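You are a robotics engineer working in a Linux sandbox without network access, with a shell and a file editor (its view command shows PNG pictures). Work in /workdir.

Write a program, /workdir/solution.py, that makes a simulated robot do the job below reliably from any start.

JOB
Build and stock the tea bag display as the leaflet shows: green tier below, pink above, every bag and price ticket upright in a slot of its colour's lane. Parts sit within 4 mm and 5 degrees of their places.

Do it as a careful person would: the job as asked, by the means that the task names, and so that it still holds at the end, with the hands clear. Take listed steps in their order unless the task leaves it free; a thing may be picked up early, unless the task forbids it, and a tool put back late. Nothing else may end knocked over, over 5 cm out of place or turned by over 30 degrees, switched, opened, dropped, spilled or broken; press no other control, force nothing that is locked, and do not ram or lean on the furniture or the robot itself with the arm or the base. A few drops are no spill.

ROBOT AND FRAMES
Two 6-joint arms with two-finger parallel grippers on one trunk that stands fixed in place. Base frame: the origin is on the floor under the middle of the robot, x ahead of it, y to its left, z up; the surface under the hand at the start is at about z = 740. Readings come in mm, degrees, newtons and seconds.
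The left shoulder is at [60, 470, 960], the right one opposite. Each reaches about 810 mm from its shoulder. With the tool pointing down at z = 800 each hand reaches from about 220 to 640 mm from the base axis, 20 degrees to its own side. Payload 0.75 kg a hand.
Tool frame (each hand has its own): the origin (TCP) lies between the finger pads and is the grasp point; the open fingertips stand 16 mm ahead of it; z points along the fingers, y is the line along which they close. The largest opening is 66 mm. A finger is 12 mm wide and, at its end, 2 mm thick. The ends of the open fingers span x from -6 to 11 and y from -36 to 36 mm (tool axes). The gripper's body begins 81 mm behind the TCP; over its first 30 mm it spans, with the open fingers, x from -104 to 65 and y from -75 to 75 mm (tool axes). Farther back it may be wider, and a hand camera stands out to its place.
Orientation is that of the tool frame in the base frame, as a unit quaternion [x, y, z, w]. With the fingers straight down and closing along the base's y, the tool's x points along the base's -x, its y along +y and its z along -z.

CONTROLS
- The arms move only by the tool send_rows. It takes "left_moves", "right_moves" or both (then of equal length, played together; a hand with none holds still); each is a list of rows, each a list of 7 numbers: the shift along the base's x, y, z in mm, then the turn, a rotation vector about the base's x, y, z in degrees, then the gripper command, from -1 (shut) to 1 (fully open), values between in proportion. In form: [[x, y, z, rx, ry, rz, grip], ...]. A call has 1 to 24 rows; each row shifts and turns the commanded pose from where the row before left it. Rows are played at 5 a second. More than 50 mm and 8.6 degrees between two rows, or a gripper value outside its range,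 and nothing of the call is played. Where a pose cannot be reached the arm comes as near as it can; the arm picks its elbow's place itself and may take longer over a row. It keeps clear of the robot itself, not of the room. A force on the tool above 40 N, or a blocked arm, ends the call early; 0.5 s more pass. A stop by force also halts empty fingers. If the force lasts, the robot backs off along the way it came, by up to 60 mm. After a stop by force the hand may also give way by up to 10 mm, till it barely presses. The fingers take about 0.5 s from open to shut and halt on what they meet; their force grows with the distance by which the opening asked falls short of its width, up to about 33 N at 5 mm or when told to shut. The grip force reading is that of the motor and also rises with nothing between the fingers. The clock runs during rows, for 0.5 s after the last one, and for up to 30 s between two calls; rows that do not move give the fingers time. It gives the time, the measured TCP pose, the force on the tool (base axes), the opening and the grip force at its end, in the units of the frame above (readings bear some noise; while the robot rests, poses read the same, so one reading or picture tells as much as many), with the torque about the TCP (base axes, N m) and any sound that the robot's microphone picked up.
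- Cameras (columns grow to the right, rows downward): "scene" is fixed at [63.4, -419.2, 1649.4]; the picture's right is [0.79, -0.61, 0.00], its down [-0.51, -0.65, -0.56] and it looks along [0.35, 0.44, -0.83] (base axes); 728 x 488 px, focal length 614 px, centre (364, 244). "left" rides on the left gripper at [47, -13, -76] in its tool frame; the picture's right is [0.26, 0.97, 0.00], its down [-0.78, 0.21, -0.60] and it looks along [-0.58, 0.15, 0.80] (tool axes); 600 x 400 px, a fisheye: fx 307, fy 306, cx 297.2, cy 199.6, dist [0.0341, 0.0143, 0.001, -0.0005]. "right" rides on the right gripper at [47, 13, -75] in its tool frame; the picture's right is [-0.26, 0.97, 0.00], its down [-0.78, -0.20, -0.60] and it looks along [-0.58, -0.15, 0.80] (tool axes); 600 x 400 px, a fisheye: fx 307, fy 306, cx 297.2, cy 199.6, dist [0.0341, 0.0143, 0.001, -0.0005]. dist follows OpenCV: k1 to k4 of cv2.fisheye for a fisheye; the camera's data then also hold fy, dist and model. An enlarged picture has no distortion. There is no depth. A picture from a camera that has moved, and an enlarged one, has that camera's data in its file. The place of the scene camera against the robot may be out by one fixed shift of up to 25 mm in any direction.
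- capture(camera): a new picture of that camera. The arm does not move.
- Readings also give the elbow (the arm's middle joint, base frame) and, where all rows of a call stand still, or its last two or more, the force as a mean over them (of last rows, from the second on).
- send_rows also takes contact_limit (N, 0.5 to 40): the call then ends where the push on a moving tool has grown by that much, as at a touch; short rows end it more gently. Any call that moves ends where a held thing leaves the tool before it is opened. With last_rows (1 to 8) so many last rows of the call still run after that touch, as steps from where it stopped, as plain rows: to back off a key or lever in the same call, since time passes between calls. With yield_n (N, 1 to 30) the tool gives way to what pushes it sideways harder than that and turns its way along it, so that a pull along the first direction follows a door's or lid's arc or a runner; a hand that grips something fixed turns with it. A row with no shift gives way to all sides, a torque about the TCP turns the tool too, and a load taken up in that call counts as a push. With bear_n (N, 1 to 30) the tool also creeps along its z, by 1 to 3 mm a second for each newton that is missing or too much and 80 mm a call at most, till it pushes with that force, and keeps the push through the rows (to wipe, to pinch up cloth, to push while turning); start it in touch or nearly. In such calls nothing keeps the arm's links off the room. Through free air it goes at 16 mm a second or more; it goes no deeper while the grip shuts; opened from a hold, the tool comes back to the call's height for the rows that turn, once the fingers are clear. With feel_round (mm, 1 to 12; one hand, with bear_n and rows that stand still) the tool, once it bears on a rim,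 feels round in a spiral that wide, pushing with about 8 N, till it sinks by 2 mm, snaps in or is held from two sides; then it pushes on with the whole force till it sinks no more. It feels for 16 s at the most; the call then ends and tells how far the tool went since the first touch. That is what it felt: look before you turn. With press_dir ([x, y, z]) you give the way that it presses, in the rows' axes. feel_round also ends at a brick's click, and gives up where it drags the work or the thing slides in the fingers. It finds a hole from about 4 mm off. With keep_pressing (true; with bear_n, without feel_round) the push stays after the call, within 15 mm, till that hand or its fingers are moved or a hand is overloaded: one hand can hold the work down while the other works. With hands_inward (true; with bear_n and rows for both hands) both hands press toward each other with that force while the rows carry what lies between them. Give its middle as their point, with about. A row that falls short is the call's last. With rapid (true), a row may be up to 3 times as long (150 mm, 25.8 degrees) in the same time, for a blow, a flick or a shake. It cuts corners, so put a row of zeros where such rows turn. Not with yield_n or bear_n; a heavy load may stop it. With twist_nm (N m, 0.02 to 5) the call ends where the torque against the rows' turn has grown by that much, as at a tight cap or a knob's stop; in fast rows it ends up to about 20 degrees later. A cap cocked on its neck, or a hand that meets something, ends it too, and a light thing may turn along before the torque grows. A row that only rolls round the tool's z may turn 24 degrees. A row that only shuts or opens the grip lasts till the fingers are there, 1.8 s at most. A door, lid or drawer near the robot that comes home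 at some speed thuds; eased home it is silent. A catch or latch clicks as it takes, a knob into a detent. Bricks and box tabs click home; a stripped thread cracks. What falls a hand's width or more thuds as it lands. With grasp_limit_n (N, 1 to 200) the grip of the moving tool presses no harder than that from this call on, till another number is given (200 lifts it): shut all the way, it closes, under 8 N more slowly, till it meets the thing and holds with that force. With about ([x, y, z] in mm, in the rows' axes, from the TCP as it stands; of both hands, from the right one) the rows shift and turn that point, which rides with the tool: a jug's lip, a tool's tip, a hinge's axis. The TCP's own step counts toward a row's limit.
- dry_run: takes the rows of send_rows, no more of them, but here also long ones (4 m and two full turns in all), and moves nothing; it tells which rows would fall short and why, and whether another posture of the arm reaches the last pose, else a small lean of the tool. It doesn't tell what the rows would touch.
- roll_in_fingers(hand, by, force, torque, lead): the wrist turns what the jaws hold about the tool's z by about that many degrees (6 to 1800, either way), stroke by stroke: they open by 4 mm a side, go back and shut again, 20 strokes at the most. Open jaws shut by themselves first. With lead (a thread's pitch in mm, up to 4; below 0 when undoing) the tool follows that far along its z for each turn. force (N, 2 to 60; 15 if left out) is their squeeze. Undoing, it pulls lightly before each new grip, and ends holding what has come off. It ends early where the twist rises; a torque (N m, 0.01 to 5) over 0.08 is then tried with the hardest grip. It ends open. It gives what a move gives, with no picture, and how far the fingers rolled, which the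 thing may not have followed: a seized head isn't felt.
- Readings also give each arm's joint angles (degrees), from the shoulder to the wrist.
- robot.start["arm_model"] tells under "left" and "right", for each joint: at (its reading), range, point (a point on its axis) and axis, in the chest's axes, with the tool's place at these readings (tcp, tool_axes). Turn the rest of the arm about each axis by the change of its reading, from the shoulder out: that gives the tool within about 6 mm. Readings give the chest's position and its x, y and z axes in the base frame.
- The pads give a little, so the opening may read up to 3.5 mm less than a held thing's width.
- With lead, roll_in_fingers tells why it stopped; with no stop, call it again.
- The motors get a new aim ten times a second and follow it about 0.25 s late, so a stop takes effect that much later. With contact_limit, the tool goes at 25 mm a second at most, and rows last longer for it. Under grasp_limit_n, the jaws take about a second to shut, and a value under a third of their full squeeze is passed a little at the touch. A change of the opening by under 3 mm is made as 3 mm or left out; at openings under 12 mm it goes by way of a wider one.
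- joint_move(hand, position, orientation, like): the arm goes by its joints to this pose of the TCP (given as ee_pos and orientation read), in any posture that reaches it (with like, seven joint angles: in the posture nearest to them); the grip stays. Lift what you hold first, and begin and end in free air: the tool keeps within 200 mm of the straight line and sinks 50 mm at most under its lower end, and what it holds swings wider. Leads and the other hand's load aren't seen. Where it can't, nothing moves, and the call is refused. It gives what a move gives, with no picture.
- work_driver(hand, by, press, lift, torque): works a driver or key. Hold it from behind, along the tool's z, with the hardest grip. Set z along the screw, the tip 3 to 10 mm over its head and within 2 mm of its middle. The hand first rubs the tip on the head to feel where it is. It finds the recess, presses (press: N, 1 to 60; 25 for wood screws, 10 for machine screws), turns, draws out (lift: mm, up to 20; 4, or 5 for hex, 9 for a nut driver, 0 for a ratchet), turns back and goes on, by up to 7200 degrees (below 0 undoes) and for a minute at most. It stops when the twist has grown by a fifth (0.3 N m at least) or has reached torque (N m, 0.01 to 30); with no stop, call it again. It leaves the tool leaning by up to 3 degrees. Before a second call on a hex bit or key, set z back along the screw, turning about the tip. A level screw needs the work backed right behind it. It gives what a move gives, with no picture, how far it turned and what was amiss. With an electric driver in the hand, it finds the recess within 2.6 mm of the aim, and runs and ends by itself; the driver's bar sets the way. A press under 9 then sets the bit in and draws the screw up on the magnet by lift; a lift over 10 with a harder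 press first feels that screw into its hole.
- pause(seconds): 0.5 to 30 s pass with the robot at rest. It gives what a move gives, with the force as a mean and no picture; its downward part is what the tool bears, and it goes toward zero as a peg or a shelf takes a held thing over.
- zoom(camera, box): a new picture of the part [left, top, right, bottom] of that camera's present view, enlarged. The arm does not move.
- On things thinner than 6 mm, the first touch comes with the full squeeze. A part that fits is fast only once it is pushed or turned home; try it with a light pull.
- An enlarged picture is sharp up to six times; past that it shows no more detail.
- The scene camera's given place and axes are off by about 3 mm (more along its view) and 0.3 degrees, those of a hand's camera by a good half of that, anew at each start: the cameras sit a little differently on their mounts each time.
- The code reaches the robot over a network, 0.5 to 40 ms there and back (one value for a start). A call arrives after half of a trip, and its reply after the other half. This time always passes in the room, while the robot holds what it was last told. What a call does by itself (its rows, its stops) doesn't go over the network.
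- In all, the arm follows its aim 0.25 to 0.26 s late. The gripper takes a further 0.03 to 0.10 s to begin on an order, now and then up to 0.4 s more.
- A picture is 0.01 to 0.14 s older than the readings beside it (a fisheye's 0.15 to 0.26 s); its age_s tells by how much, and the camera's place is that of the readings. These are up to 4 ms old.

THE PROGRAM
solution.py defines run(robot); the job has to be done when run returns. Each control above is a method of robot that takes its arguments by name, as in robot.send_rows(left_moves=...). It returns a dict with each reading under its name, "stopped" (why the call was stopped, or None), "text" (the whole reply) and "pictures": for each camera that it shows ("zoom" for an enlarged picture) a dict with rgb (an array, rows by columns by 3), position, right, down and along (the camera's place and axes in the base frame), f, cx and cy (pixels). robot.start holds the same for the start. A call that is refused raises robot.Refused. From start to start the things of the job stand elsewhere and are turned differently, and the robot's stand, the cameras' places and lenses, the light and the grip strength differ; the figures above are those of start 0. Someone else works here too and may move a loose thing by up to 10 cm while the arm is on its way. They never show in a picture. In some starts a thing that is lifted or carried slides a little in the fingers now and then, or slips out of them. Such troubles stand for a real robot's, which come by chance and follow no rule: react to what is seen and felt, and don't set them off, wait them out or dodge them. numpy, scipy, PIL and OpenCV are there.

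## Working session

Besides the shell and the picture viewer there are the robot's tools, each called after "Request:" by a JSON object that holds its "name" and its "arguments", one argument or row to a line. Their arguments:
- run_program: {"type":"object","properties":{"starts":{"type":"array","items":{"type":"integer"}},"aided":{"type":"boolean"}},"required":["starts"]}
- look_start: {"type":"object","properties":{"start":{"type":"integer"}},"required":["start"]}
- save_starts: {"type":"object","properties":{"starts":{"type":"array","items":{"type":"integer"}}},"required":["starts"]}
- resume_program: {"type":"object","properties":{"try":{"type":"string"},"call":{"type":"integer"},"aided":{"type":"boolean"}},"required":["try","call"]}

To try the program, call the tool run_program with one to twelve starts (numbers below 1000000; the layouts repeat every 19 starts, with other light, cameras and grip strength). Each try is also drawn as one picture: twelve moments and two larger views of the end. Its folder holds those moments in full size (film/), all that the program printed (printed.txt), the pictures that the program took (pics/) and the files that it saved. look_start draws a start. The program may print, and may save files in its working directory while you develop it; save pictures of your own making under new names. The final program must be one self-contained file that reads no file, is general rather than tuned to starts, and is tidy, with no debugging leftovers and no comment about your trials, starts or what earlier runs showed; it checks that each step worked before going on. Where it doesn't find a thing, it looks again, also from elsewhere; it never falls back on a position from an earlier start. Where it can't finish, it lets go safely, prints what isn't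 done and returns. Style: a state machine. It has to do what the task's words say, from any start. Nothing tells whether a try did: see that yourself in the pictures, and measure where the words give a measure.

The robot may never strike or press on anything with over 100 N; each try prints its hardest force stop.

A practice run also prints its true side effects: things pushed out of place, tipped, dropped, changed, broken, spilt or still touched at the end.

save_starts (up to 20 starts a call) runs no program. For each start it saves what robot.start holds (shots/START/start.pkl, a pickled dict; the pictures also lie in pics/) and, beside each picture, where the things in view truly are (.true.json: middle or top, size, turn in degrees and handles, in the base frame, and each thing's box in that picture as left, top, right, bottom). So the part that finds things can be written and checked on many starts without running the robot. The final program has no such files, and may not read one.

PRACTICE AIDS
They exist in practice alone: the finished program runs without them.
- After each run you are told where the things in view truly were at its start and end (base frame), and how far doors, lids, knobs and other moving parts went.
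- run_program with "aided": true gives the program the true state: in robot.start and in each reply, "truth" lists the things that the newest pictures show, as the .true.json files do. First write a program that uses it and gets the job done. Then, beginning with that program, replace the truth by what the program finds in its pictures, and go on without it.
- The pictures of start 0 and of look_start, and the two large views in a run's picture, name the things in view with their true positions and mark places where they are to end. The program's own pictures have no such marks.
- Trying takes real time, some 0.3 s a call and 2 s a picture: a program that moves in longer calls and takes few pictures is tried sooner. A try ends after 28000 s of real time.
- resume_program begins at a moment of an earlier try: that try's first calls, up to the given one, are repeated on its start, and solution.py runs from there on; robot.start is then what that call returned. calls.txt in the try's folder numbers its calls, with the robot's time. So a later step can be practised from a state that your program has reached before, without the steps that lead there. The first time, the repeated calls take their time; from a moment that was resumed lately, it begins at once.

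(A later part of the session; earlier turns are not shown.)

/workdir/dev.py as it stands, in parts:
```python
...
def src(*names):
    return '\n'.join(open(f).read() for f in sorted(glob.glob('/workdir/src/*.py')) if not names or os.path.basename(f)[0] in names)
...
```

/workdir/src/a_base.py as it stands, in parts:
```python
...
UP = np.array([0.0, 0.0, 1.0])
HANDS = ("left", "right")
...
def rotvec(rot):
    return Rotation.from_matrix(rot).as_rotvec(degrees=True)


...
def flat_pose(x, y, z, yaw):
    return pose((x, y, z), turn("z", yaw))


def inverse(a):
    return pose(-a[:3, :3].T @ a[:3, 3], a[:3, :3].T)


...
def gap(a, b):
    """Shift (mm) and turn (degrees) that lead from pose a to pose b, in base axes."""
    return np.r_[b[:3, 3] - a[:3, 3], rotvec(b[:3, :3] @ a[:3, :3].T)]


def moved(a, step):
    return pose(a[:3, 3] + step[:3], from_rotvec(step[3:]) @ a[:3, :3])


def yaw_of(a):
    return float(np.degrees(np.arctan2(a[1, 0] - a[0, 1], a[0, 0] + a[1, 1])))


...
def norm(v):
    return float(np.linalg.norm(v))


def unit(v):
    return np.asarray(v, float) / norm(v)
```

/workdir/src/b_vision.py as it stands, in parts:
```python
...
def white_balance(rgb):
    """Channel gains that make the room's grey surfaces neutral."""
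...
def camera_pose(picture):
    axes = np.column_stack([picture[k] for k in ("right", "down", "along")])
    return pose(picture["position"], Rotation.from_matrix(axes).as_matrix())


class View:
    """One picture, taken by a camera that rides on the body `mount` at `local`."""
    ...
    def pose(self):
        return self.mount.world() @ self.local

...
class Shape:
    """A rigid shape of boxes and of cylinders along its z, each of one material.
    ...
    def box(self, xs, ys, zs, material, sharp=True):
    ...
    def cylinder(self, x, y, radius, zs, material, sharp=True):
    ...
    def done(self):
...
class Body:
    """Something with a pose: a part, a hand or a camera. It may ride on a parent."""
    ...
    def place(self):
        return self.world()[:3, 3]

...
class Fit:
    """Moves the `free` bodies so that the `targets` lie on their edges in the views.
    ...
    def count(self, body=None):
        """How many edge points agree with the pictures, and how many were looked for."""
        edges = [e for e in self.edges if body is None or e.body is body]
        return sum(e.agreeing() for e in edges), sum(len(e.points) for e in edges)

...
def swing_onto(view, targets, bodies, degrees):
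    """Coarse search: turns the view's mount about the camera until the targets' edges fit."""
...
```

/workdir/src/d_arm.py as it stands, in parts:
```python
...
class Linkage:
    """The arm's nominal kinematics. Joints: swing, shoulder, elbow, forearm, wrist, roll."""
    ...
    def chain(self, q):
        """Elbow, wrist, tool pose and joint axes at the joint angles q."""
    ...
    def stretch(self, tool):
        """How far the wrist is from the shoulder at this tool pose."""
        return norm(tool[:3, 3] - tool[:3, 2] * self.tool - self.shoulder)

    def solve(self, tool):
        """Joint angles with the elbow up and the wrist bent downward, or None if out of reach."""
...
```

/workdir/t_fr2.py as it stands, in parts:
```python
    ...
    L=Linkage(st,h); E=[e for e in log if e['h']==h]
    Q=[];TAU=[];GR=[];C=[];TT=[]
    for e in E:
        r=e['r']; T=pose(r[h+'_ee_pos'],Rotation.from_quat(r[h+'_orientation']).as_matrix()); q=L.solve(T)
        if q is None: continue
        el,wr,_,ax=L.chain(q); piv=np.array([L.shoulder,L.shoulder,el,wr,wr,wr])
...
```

```bash
cd /workdir; python3 - <<'E'
from dev import *
exec(src())
np.set_printoptions(suppress=True,linewidth=200)
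for f in ('runs/006_start0/log.pkl','runs/006_start2/log.pkl'):
  log,st=pickle.load(open(f,'rb'))
  for h in HANDS:
    L=Linkage(st,h); print(h)
    for e in log:
        if e['h']!=h or e['tag'].startswith('small') or e['tag']=='wait': continue
        r=e['r']; T=pose(r[h+'_ee_pos'],Rotation.from_quat(r[h+'_orientation']).as_matrix())
        print('(%d %s)'%(L.stretch(e['cmd']),' '.join('%.0f'%v for v in gap(e['cmd'],T)[:3])),end=' ')
    print()
print(log[-1]['r']['text'])
E
```

```text
left
(416 0 -4 1) (450 0 2 1) (574 -0 0 -5) (413 -2 0 -5) (446 -1 4 -3) (445 -3 2 -8) (360 -1 -1 -1) (592 4 2 -3) (570 0 -1 -16) (466 1 2 -9) (483 -5 -0 -1) (445 -1 7 -9) (534 -5 -0 -3) (486 1 3 -7) (589 1 4 -3) (481 -2 -3 -7) (547 3 4 -1) (382 -0 -4 -2) (503 -3 3 -1) (549 1 2 0) (460 -1 -2 -7) (545 -1 -1 -1) (415 5 0 -1) (411 -1 -4 1) (450 -1 -1 -5) (416 2 -6 4) 
right
(416 0 2 5) (450 -4 -6 5) (567 1 -7 0) (395 2 -3 -4) (549 -4 -2 -1) (509 2 -3 -13) (539 1 -3 -1) (521 2 -1 -7) (530 -2 -2 1) (504 3 -4 -8) (485 3 1 -7) (543 1 -7 1) (480 1 -3 -7) (533 3 -6 -0) (583 1 -4 1) (509 2 0 -7) (540 -1 -2 2) (590 1 -4 1) (377 1 -3 -1) (449 -2 -5 2) (440 2 -1 -1) (544 -5 -1 2) (503 2 -3 -6) (522 -0 -5 2) (450 1 2 2) (416 -3 -2 6) 
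left
(416 -1 -3 4) (450 -2 3 3) (443 0 3 4) (479 -2 5 -0) (472 -1 -0 -6) (382 -2 -0 -1) (495 0 4 -3) (505 -4 1 -1) (479 -1 6 -4) (553 -5 2 -3) (508 0 2 -7) (503 -2 -2 5) (573 -0 4 -2) (407 -2 -1 -2) (526 -4 2 -0) (576 0 4 -0) (484 -3 -0 -7) (564 -4 2 -1) (443 2 1 -3) (440 -1 -1 0) (520 -3 2 -1) (423 4 2 -3) (577 -2 2 -3) (559 2 1 -12) (450 4 -1 1) (416 -0 -2 6) 
right
(416 -2 3 3) (450 -2 -4 0) (477 -1 -6 0) (561 3 -4 -3) (570 -3 -1 -4) (506 1 -1 -9) (484 1 -0 -7) (501 -4 -2 -1) (474 1 -4 -7) (455 1 -1 -6) (575 0 -4 -2) (511 -4 -0 -9) (581 1 -4 -4) (452 -3 0 -5) (580 -0 -5 -3) (503 -2 -1 -7) (548 -1 -7 -1) (481 -2 -2 -5) (513 -4 -5 -1) (555 -1 -6 -1) (583 -5 -4 0) (342 -1 -5 1) (418 -6 -6 0) (409 1 -3 0) (450 -6 -4 4) (416 -4 -0 6) 
time_s: 361.7
left_ee_pos: [250.7, 559.6, 1127.9]
left_orientation: [0.001, 1.0, -0.012, 0.003]
left_ft_force: [-0.3, 0.3, 0.7]
left_torque: [0.0, 0.0, 0.02]
left_opening: 66.0
left_grip_force: 0.0
left_joint angles: [-26.4, -26.3, 0.0, 102.3, 1.4, 104.3, -26.2]
left_elbow: [-11.0, 435.0, 1254.9]
right_ee_pos: [245.6, -560.4, 1126.0]
right_orientation: [0.0, 1.0, 0.009, 0.0]
right_ft_force: [-2.1, 3.2, -4.9]
right_torque: [-0.11, -0.02, -0.08]
right_opening: 66.0
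right_grip_force: 0.1
right_joint angles: [-26.8, -27.0, 0.0, 103.3, 0.9, 104.2, -26.7]
right_elbow: [-14.1, -432.2, 1254.0]
right joints allow a turn about the tool's z of: [200.0, -140.0]
chest position: [0.1, 0.1, 960.0]
chest axes: [[1.0, 0.0, 0.0], [0.0, 1.0, 0.0], [0.0, 0.0, 1.0]]
```

```bash
cd /workdir; sed -i 's/if q is None: continue/if q is None or L.stretch(e["cmd"])>582: continue\n        W.append(1 if e["tag"] in("rand","") else .3)/; s/Q=\[\];TAU/W=[];Q=[];TAU/; s/w=np.array(\[1 if e.*$/w=np.array(W)/' t_fr2.py; python3 t_fr2.py runs/006_start0/log.pkl runs/006_start2/log.pkl
```

```text
runs/006_start0/log.pkl left offset [ 1.33 -2.76  7.3   0.97 -0.6  -0.04]
  j 0 coef [0.19] rms 0.32 tau [-0.84  0.81] lag [-0.66  0.07  0.39]
  j 1 coef [-0.12  0.31  0.56  0.78] rms 0.6 tau [-0.98  1.65] lag [-0.36  0.74  1.7 ]
  j 2 coef [0.2  0.83 0.94] rms 0.47 tau [-3.16  3.18] lag [-0.23  1.05  2.19]
  j 3 coef [0.03 0.84 0.13] rms 0.12 tau [-0.37  0.33] lag [-0.48 -0.11  0.14]
  j 4 coef [-0.07  0.11  0.1 ] rms 0.3 tau [-2.53  2.27] lag [-0.62 -0.18  0.52]
  j 5 coef [ 3.48 -0.08] rms 0.21 tau [-0.12  0.13] lag [-0.59  0.08  0.6 ]
runs/006_start0/log.pkl right offset [ 1.41  0.33  9.94 -1.01 -0.97 -0.13]
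  j 0 coef [0.14] rms 0.25 tau [-0.85  0.84] lag [-0.47 -0.17  0.35]
  j 1 coef [-0.18  0.82  0.57  0.03] rms 0.67 tau [-1.5   1.54] lag [-0.12  0.78  2.23]
  j 2 coef [0.19 0.39 0.87] rms 0.27 tau [-3.18  3.15] lag [-0.45  0.6   1.57]
  j 3 coef [-0.19  0.22  0.03] rms 0.18 tau [-0.35  0.25] lag [-0.21  0.15  0.33]
  j 4 coef [-0.01 -0.07 -0.23] rms 0.17 tau [-2.39  2.18] lag [-0.2   0.16  0.46]
  j 5 coef [ 3.66 -1.31] rms 0.28 tau [-0.1   0.11] lag [-0.45  0.18  0.87]
runs/006_start2/log.pkl left offset [ 0.94 -1.62  9.78  1.14 -1.17  0.12]
  j 0 coef [0.16] rms 0.27 tau [-0.74  1.  ] lag [-0.5   0.12  0.4 ]
  j 1 coef [-0.19  0.18  0.69  0.7 ] rms 0.57 tau [-1.28  1.69] lag [0.09 0.87 1.77]
  j 2 coef [0.23 0.67 0.17] rms 0.32 tau [-2.91  3.08] lag [-0.3   0.61  1.68]
  j 3 coef [-0.12  0.82 -0.18] rms 0.14 tau [-0.3   0.29] lag [-0.57 -0.13  0.16]
  j 4 coef [-0.06  0.45 -0.16] rms 0.22 tau [-2.07  2.  ] lag [-0.32  0.17  0.65]
  j 5 coef [4.25 0.  ] rms 0.21 tau [-0.09  0.09] lag [-0.55  0.04  0.52]
runs/006_start2/log.pkl right offset [ 0.7  -0.69  8.85 -0.91 -0.83 -0.1 ]
  j 0 coef [0.1] rms 0.27 tau [-0.81  0.82] lag [-0.37 -0.07  0.52]
  j 1 coef [-0.46  1.28  0.31 -0.1 ] rms 0.64 tau [-1.45  1.58] lag [0.1  0.72 1.92]
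  j 2 coef [0.17 0.63 0.35] rms 0.24 tau [-3.45  3.41] lag [-0.06  0.58  1.47]
  j 3 coef [-0.05  0.79  0.07] rms 0.15 tau [-0.35  0.29] lag [-0.27 -0.06  0.13]
  j 4 coef [-0.02  0.92  0.07] rms 0.25 tau [-2.75  2.52] lag [-0.47  0.19  0.65]
  j 5 coef [ 4.18 -1.67] rms 0.19 tau [-0.11  0.11] lag [-0.38  0.17  0.75]
```

```bash
cd /workdir; cat > t_fr3.py <<'E'
from dev import *
exec(src())
np.set_printoptions(suppress=True,linewidth=200)
for f in sys.argv[1:]:
  log,st=pickle.load(open(f,'rb'))
  for h in HANDS:
    L=Linkage(st,h); E=[e for e in log if e['h']==h]
    rd=lambda r: pose(r[h+'_ee_pos'],Rotation.from_quat(r[h+'_orientation']).as_matrix())
    S=[]
    for a,e in zip(E,E[1:]):
        T=rd(e['r']); q=L.solve(T); q0=L.solve(rd(a['r']))
        if q is None or q0 is None or max(L.stretch(e['cmd']),L.stretch(a['cmd']))>585: continue
        d=gap(a['cmd'],e['cmd']); path=[moved(a['cmd'],d*t) for t in np.linspace(0,1,8 if norm(d[:3])>10 else 2)[1:]]
        qs=[L.solve(p) for p in path]
        if any(x is None for x in qs): continue
        el,wr,_,ax=L.chain(q); piv=np.array([L.shoulder,L.shoulder,el,wr,wr,wr])
        J=np.vstack([np.cross(ax,T[:3,3]-piv).T*np.pi/180,ax.T])
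        g=lambda v:(np.cross(v,-UP)@ax.T)
        G=np.array([g(unit(el-L.shoulder))*[0,1,0,0,0,0],g(unit(wr-el))*[0,1,1,0,0,0],g(T[:3,2]),g(T[:3,0])])
        S.append((q0,np.array(qs),q,J,G,T,e['tag']))
    def res(x):
        out=[]; c=np.zeros((4,6)); c[0,1],c[1,1],c[1,2],c[2,1],c[2,2],c[2,3],c[2,4],c[3,3],c[3,4],c[3,5]=x[12:22]
        for q0,qs,q,J,G,T,tag in S:
            off=np.linalg.solve(J,np.r_[x[:3],T[:3,:3]@x[3:6]])+(c*G).sum(0); p=q0
            for qc in qs: p=np.clip(p,qc+off-x[6:12],qc+off+x[6:12])
            out.append(J@(p-q)*[1,1,1,3,3,3]*(1 if tag=='rand' else .6))
        return np.concatenate(out+[x[12:]*.3])
    s=least_squares(res,np.r_[np.zeros(6),np.ones(6)*.3,np.zeros(10)],loss='soft_l1',f_scale=.5)
    r=s.fun[:-10].reshape(-1,6); big=np.array([t[-1]=='rand' for t in S])
    print(h,'off',s.x[:6].round(1),'play',s.x[6:12].round(2),'sag',s.x[12:].round(2),'\n   rms big',(r[big].std(0)/[1,1,1,3,3,3]).round(2),'small',(r[~big].std(0)/.6/[1,1,1,3,3,3]).round(2))
E
python3 t_fr3.py runs/006_start0/log.pkl runs/006_start2/log.pkl
```

```text
left off [ 2.1 -2.   5.5  0.9 -0.6 -0.2] play [0.36 0.72 0.54 0.12 0.16 0.37] sag [ 1.44 -0.3   0.79 -0.79  2.21  0.57 -0.31  0.07 -0.13  0.2 ] 
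   rms big [1.93 1.62 1.54 0.2  0.13 0.21] small [0.89 0.63 0.98 0.1  0.12 0.1 ]
right off [ 1.2 -0.8 11.9 -1.  -1.   0.1] play [0.28 0.77 0.49 0.16 0.13 0.36] sag [ 0.54  1.34  0.1  -0.94  1.44 -0.28 -0.64 -0.15 -0.23 -0.15] 
   rms big [1.16 0.92 1.47 0.18 0.18 0.19] small [0.73 0.63 0.87 0.1  0.08 0.1 ]
left off [-0.1 -0.2 11.9  1.2 -1.2  0.1] play [0.33 0.68 0.52 0.11 0.15 0.31] sag [ 0.69  0.95  0.53  0.59 -0.32  0.89 -0.08 -0.16  0.08  0.07] 
   rms big [1.73 0.9  1.6  0.22 0.17 0.16] small [0.67 0.47 0.72 0.11 0.09 0.11]
right off [-0.6 -1.   9.8 -1.  -0.9 -0. ] play [0.33 0.73 0.51 0.11 0.12 0.35] sag [ 0.39  1.23  0.36 -1.14  0.26  0.74  1.73 -0.02  0.26 -0.51] 
   rms big [1.02 1.4  1.42 0.27 0.18 0.2 ] small [0.52 0.42 0.72 0.09 0.09 0.1 ]
```

```bash
cd /workdir; cat > src/c_parts.py <<'E'


# ---------------------------------------------------------------- the parts (mm; x to the back, y to the left)

TABLE_Z = 740.0
LANES = {"red": 83.0, "yellow": 0.0, "blue": -83.0}
SOCKETS = [(x, y) for y in (145.0, -145.0) for x in (50.0, -50.0)]


def tier_shape(colour):
    shape = Shape()
    for x, y in SOCKETS:
        shape.cylinder(x, y, 15.55, (17.9 if colour == "green" else 0, 40), colour)
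        if colour == "green":
            shape.cylinder(x, y, 14.5, (0, 17.9), "black", False)
    for side in (1, -1):
        shape.box((side * 52, side * 63.95), (-131.9, 131.9), (15.3, 28.5), colour)
        shape.box((-40, 40), (side * 130, side * 149.9), (14.8, 28.9), colour)
    shape.box((-53, 53), (-131, 131), (18, 22), colour, False)
    for lane, y in LANES.items():
        shape.box((-9.4, 9.4), (y - 29.9, y + 29.9), (22.2, 41.9), lane)
        for side in (1, -1):
            shape.box((side * 12, side * 38), (y - 40, y + 40), (22, 42), colour, False)
        if colour == "pink":
            shape.box((-64.1, -53), (y - 29.3, y + 29.3), (28.5, 39.8), colour)
        else:
            shape.box((-64.4, -63), (y - 31, y + 31), (15, 28.8), "hidden", False)
    return shape.done()
E
cat > t_err.py <<'E'
from dev import *
exec(src())
np.set_printoptions(suppress=True,linewidth=200)
for f in sys.argv[1:]:
  log,st=pickle.load(open(f,'rb')); T=st['truth']; out=[]
  B=[Body(c,tier_shape(c),flat_pose(*t['centre'][:2],740,t['yaw']+90)) for c,t in zip(('green','pink'),T)]
  z=[e['zoom'] for e in log if 'zoom' in e][0]; cam=Body('c',None,camera_pose(z)); v=View(z,white_balance(st['pictures']['scene']['rgb']),cam,np.eye(4))
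  swing_onto(v,B,B,2); c0=cam.pose=camera_pose(z)
  swing_onto(v,B,B,2); Fit([v],B,B,{cam:[30,30,30,5,5,5]},(10,6))
  fl=[.3,.3,.01,.01,.01,.3]
  ft=Fit([v],B,B,{cam:[30,30,30,5,5,5],B[0]:fl,B[1]:fl},(4,3,3)); print('scene',ft.count(),gap(c0,cam.pose).round(2),[(b.place().round(1),round(yaw_of(b.pose),2)) for b in B])
  for h in HANDS:
    g=white_balance(st['pictures'][h]['rgb'])
    for e in log:
        if e['h']!=h or 'pic' not in e or e['pic'].get('model')!='fisheye': continue
        r=e['r']; R=pose(r[h+'_ee_pos'],Rotation.from_quat(r[h+'_orientation']).as_matrix())
        hand=Body(h,None,R); v=View(e['pic'],g,hand,inverse(R)@camera_pose(e['pic']))
        swing_onto(v,B,B,8); ft=Fit([v],B,B,{hand:[30,30,30,5,5,5]},(14,8,5,3,3))
        d=inverse(R)@hand.pose
        if f==sys.argv[1]: print(h[0],e['tag'][:4],np.array(r[h+'_joint angles'])[Linkage.USED].round().astype(int),ft.count(),'base',gap(R,hand.pose).round(1),'tool',d[:3,3].round(1),rotvec(d[:3,:3]).round(1))
        out.append((h,R,hand.pose,ft.information,ft.count(),e['tag'],v.local,e['cmd'],r))
  pickle.dump((out,{k:v for k,v in st.items() if k!='pictures'}),open(f.replace('log','err'),'wb'))
E
python3 t_err.py runs/006_start0/log.pkl runs/006_start2/log.pkl
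```

```text
scene (597, 622) [ -3.57 -14.96   2.81  -0.11   0.09   0.29] [(array([538.8,  53.1, 740. ]), 1.81), (array([365.2,  38.9, 740. ]), -1.24)]
l rand [53 38 49 14 97 67] (339, 453) base [-2.1 -0.1  1.9 -0.1  0.1  2.3] tool [ 2.5  0.4 -1.4] [ 0.7  0.1 -2.2]
l rand [ 53  10 105   6  44  48] (356, 443) base [-2.  -2.3  1.3 -0.9  0.5  2.3] tool [ 1.8 -2.7 -0.8] [ 0.5 -0.3 -2.5]
l rand [60 16 98  3 50 54] (379, 477) base [-2.  -2.   2.3 -1.   0.6  2.3] tool [ 1.5 -2.8 -1.9] [ 0.7 -0.2 -2.5]
l rand [47 15 97 27 64 43] (329, 510) base [-0.7 -1.1  1.8  0.   0.6  2.3] tool [ 1.3 -1.5 -1.1] [ 0.6 -0.2 -2.2]
l rand [ 39  -1 118  34  52  24] (322, 429) base [-0.9 -1.2  1.4 -0.1  0.8  2.3] tool [ 1.1 -1.7 -0.5] [ 0.3 -0.4 -2.4]
l rand [ 51  48  30  -3  94 150] (256, 350) base [-2.3 -2.1  1.3 -0.9  0.1  2.3] tool [ 1.8  2.5 -1.4] [-0.   0.6 -2.4]
l smal [ 52  48  31  -3  93 151] (243, 343) base [-1.9 -2.  -0.4 -0.8  0.3  2.3] tool [1.6 2.3 0.3] [-0.2  0.4 -2.4]
l rand [ 48  41  48  11  74 149] (331, 469) base [-1.5 -1.8  2.3 -0.5  0.6  2.2] tool [ 2.1  1.9 -1.6] [ 0.2  0.4 -2.3]
l rand [ 53  18  90  14  48 125] (373, 524) base [-2.  -1.7  3.1 -1.1  0.9  2.2] tool [ 3.2  1.1 -2.2] [ 0.3  0.7 -2.5]
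l rand [ 35  24  84  16  59 -66] (277, 379) base [-1.4 -0.5  1.4 -0.5  0.1  2.6] tool [-1.  -1.3 -1.2] [-0.8 -0.3 -2.5]
l rand [65 15 98 -2 54 65] (315, 448) base [-2.6 -2.8  2.  -1.   0.5  2.3] tool [ 2.3 -3.3 -1.7] [ 0.7  0.  -2.5]
l rand [ 31  33  68  34  73 113] (372, 485) base [-0.7 -0.9  1.3  0.1  0.9  2.2] tool [ 1.4  0.9 -0.5] [ 0.3  0.3 -2.3]
l rand [ 38  19  84  11  69 -39] (286, 356) base [-0.8 -0.7  1.4 -0.5  0.2  2.5] tool [-0.8 -1.  -1.2] [-0.3 -0.6 -2.5]
l smal [ 39  18  85  11  68 -40] (305, 400) base [-0.7 -0.7  1.4 -0.5  0.2  2.5] tool [-0.8 -1.  -1.2] [-0.3 -0.6 -2.5]
l rand [ 46  47  37  12  99 134] (219, 305) base [-2.  -1.9  1.4 -0.1  0.1  2.2] tool [ 2.1  2.1 -0.8] [ 0.2  0.5 -2.2]
l rand [ 38  21  85  15  74 -48] (330, 464) base [ 0.1 -1.2  1.1 -0.1  0.1  2.6] tool [-1.4 -0.2 -0.8] [-0.4 -0.5 -2.5]
l rand [ 44  36  61  21  83 115] (311, 448) base [-1.6 -1.8  1.8  0.1  0.4  2.2] tool [ 2.6  1.2 -0.8] [ 0.3  0.4 -2.2]
l rand [ 42   4 111  11  51 -58] (317, 392) base [-0.3 -2.   2.3 -0.3  0.3  2.6] tool [-2.6  0.  -1.6] [-0.5 -0.  -2.6]
l rand [39 27 80 25 71 37] (386, 553) base [-1.2 -0.6  1.6 -0.   0.6  2.2] tool [ 1.6 -0.9 -1. ] [ 0.5 -0.1 -2.2]
l rand [46 34 62 12 92 38] (376, 543) base [-1.7 -0.9  1.4 -0.1  0.1  2.4] tool [ 1.9 -1.2 -0.9] [ 0.7 -0.2 -2.3]
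l smal [46 35 61 12 93 38] (390, 557) base [-1.5 -0.8  1.  -0.  -0.   2.4] tool [ 1.6 -1.  -0.5] [ 0.6 -0.2 -2.3]
l rand [ 39  23  90  13  54 -66] (287, 403) base [-0.4 -1.   1.5 -0.6  0.2  2.5] tool [-1.4 -0.1 -1.2] [-0.6 -0.4 -2.5]
l rand [ 30  41  61  27  80 -58] (319, 411) base [-0.6  0.3 -0.4  0.1  0.3  2.4] tool [ 0.6 -0.5  0.4] [-0.6 -0.5 -2.3]
l rand [ 53   6 104  21  57  50] (300, 412) base [-2.  -1.5  1.5 -0.5  0.6  2.3] tool [ 2.3 -1.7 -0.6] [ 0.8 -0.2 -2.3]
l rand [ 52   8 104   2  53 -48] (252, 313) base [-0.7 -2.   2.8 -0.9  0.5  2.5] tool [-2.6  0.1 -2.3] [-0.2 -0.5 -2.7]
r rand [ 55  44  52  -3  71 135] (300, 450) base [-4.4 11.8  1.6 -0.1 -4.4 -2.8] tool [12.5 -1.9 -0.5] [-4.6 -1.4  2. ]
r rand [ 57   8 110  19  41  33] (295, 400) base [-7.3  4.7 -2.2 -0.8 -2.9 -1.6] tool [6.5 4.9 3.8] [ 1.5 -3.   0.1]
r rand [ 38  42  60  28  79 -74] (313, 403) base [-2.4 -0.1 -9.4 -4.7 -3.2 -3.5] tool [3.6 0.8 8.9] [3.3 4.8 3.2]
r rand [53 26 77 16 66 54] (381, 501) base [-5.   5.9 -3.6 -1.8 -3.6 -2.8] tool [5.1 3.8 5.6] [ 1.1 -4.4  1.7]
r rand [55 33 66 -2 71 70] (314, 370) base [-5.6 10.9  0.6 -0.6 -4.4 -2.8] tool [8.1 9.2 0.1] [-0.3 -4.8  2.1]
r rand [74 27 72 -8 77 70] (279, 396) base [-6.3 10.8 -1.5  1.3 -5.2 -2.5] tool [ 5.5 11.2  0.7] [-0.5 -5.3  2.6]
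r smal [74 26 73 -8 77 71] (277, 393) base [-6.3 10.6 -1.3  1.3 -5.2 -2.5] tool [ 5.6 11.   0.6] [-0.5 -5.3  2.6]
r rand [ 46  30  68  10  83 -56] (357, 448) base [ 0.6  2.  -3.4 -2.9 -5.1 -3.6] tool [-1.5 -1.4  3.4] [5.  3.4 3.4]
r rand [ 47  29  77  16  67 -50] (373, 471) base [-1.5  1.3 -3.2 -2.8 -3.8 -2.6] tool [-0.4  1.2  3.6] [4.3 2.7 1.8]
r rand [ 47  20  83   5  67 -44] (302, 379) base [-0.8  4.6  0.5 -1.5 -4.5 -2.8] tool [-4.6  0.8  0.3] [4.9 1.7 1.9]
r rand [ 48  37  63   5  76 -48] (354, 493) base [-1.2  3.  -1.9 -1.7 -5.  -3.3] tool [-2.9  0.9  2.3] [5.2 2.1 2.7]
r rand [ 42  26  85  15  60 -46] (311, 412) base [-1.3  1.7 -2.8 -2.8 -3.8 -2.3] tool [-0.6  1.3  3.2] [4.6 2.  1.3]
r rand [ 47  33  67   5  76 -50] (360, 467) base [-1.3  3.8 -1.2 -1.9 -4.7 -3.3] tool [-3.7  1.   1.6] [4.8 2.3 2.7]
r smal [ 47  33  67   5  76 -50] (358, 469) base [-0.   3.9 -1.1 -1.9 -4.9 -3.1] tool [-3.7 -0.4  1.5] [5.1 2.4 2.5]
r rand [ 60  48  40   6  90 135] (283, 388) base [-2.2 10.7 -2.7 -1.  -5.1 -4. ] tool [10.7  0.7  3.6] [-5.  -1.9  3.7]
r rand [ 45  27  75  11  76 -54] (325, 413) base [ 0.1  2.1 -2.7 -2.7 -4.6 -3.3] tool [-1.5 -0.5  3. ] [4.8 3.  2.7]
r rand [ 41  32  64  14  78 -45] (308, 388) base [-2.1  1.7 -3.5 -3.1 -4.1 -3.6] tool [-0.5  1.9  4. ] [5.2 2.4 2.6]
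r rand [ 63  48  34  -5  90 142] (298, 378) base [-4.6 13.   1.3  0.6 -4.8 -3.5] tool [13.7 -2.  -0.8] [-5.  -0.8  3.2]
r rand [ 69   5 114   1  27  71] (287, 332) base [-12.9  10.    2.1   1.2  -1.8  -0.4] tool [13.2  9.8  0.9] [-1.2 -1.7 -0.4]
r rand [55 12 96 22 43 51] (344, 427) base [-8.5  5.  -1.9 -1.  -2.8 -2. ] tool [9.1 2.  3.8] [ 0.6 -3.6  0.1]
r smal [55 13 96 22 43 50] (343, 437) base [-9.5  5.9 -2.7 -0.9 -2.4 -2. ] tool [10.2  2.2  4.9] [ 0.5 -3.1  0.3]
r rand [56  8 98 16 49 44] (336, 392) base [-7.6  6.5 -2.  -0.7 -2.8 -2.4] tool [7.4 5.5 4.3] [ 1.1 -3.5  0.8]
r rand [ 47  36  63   0  80 -35] (323, 491) base [-0.9  4.7  0.2 -1.9 -5.4 -3. ] tool [-4.6  1.5 -0.1] [5.6 1.2 2.9]
r rand [50 24 79 12 63 52] (322, 405) base [-5.3  7.2 -1.6 -1.7 -3.6 -2.7] tool [6.  5.7 3.6] [ 1.3 -4.4  1.4]
r rand [ 50  30  72  12  80 -28] (386, 470) base [-1.4  2.8 -3.3 -2.9 -5.  -3.2] tool [-2.2  1.4  3.7] [5.8 0.9 3.1]
scene (331, 616) [ 9.47  7.86 10.   -0.06  0.4   0.44] [(array([538.1, -13. , 740. ]), 2.58), (array([361.9,  -2. , 740. ]), 4.32)]
```

```bash
cd /workdir && ls -la && ls src runs && cat build.sh && cat src/a_base.py
```

```text
total 128
drwxr-xr-x  8 agent agent  4096 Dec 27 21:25 .
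drwxr-xr-x 22 root  root   4096 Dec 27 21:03 ..
drwxr-xr-x  2 agent agent  4096 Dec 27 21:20 __pycache__
-rwxr-xr-x  1 agent agent   189 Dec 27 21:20 build.sh
-rw-r--r--  1 agent agent  1314 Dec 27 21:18 dev.py
-rw-r--r--  1 agent agent  2515 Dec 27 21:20 exp1.py
-rw-r--r--  1 agent agent  2842 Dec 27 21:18 geo_poses.pkl
-rw-r--r--  1 agent agent  2842 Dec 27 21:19 geo_poses2.pkl
-rw-r--r--  1 agent agent  2436 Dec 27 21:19 geofit.py
-rw-r--r--  1 agent agent   540 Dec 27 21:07 mont.py
drwxr-xr-x  2 agent agent  4096 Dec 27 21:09 pics
drwxr-xr-x 10 agent agent  4096 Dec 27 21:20 runs
drwxr-xr-x 21 agent agent  4096 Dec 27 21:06 shots
-rw-r--r--  1 agent agent 25899 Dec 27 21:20 solution.py
drwxr-xr-x  2 agent agent  4096 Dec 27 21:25 src
drwxr-xr-x  3 agent agent  4096 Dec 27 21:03 start0
-rw-r--r--  1 agent agent  1222 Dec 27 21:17 t_col.py
-rw-r--r--  1 agent agent  1600 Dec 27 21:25 t_err.py
-rw-r--r--  1 agent agent   553 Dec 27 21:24 t_fr.py
-rw-r--r--  1 agent agent  1607 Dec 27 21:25 t_fr2.py
-rw-r--r--  1 agent agent  1847 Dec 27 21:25 t_fr3.py
-rw-r--r--  1 agent agent  2685 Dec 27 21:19 t_geo.py
-rw-r--r--  1 agent agent  1828 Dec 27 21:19 t_geo2.py
-rw-r--r--  1 agent agent  1774 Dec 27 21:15 t_kin.py
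-rw-r--r--  1 agent agent  1391 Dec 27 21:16 t_rect.py
runs:
002_start0
003_start0
004_start1
004_start2
004_start3
005_start0
006_start0
006_start2

src:
a_base.py
b_vision.py
c_parts.py
d_arm.py
#!/bin/bash
# build.sh [extra files]: concatenates src/*.py (+ extras) into solution.py
cd /workdir; cat src/*.py "$@" > solution.py; python3 -m py_compile solution.py && wc -l solution.py
"""Builds and stocks the two-tier tea bag display with a two-armed robot."""
import cv2
import numpy as np
from scipy.optimize import least_squares
from scipy.spatial.transform import Rotation

UP = np.array([0.0, 0.0, 1.0])
HANDS = ("left", "right")


# ---------------------------------------------------------------- poses

def turn(axis, degrees):
    return Rotation.from_euler(axis, degrees, degrees=True).as_matrix()


def from_rotvec(degrees):
    return Rotation.from_rotvec(degrees, degrees=True).as_matrix()


def rotvec(rot):
    return Rotation.from_matrix(rot).as_rotvec(degrees=True)


def pose(place=(0, 0, 0), rot=None):
    out = np.eye(4)
    out[:3, 3] = place
    if rot is not None:
        out[:3, :3] = rot
    return out


def flat_pose(x, y, z, yaw):
    return pose((x, y, z), turn("z", yaw))


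def inverse(a):
    return pose(-a[:3, :3].T @ a[:3, 3], a[:3, :3].T)


def apply(a, points):
    return np.asarray(points, float) @ a[:3, :3].T + a[:3, 3]


def shifted(a, by):
    return pose(a[:3, 3] + np.asarray(by, float), a[:3, :3])


def gap(a, b):
    """Shift (mm) and turn (degrees) that lead from pose a to pose b, in base axes."""
    return np.r_[b[:3, 3] - a[:3, 3], rotvec(b[:3, :3] @ a[:3, :3].T)]


def moved(a, step):
    return pose(a[:3, 3] + step[:3], from_rotvec(step[3:]) @ a[:3, :3])


def yaw_of(a):
    return float(np.degrees(np.arctan2(a[1, 0] - a[0, 1], a[0, 0] + a[1, 1])))


def lean_of(a):
    return float(np.degrees(np.arccos(np.clip(a[2, 2], -1, 1))))


def norm(v):
    return float(np.linalg.norm(v))


def unit(v):
    return np.asarray(v, float) / norm(v)
```

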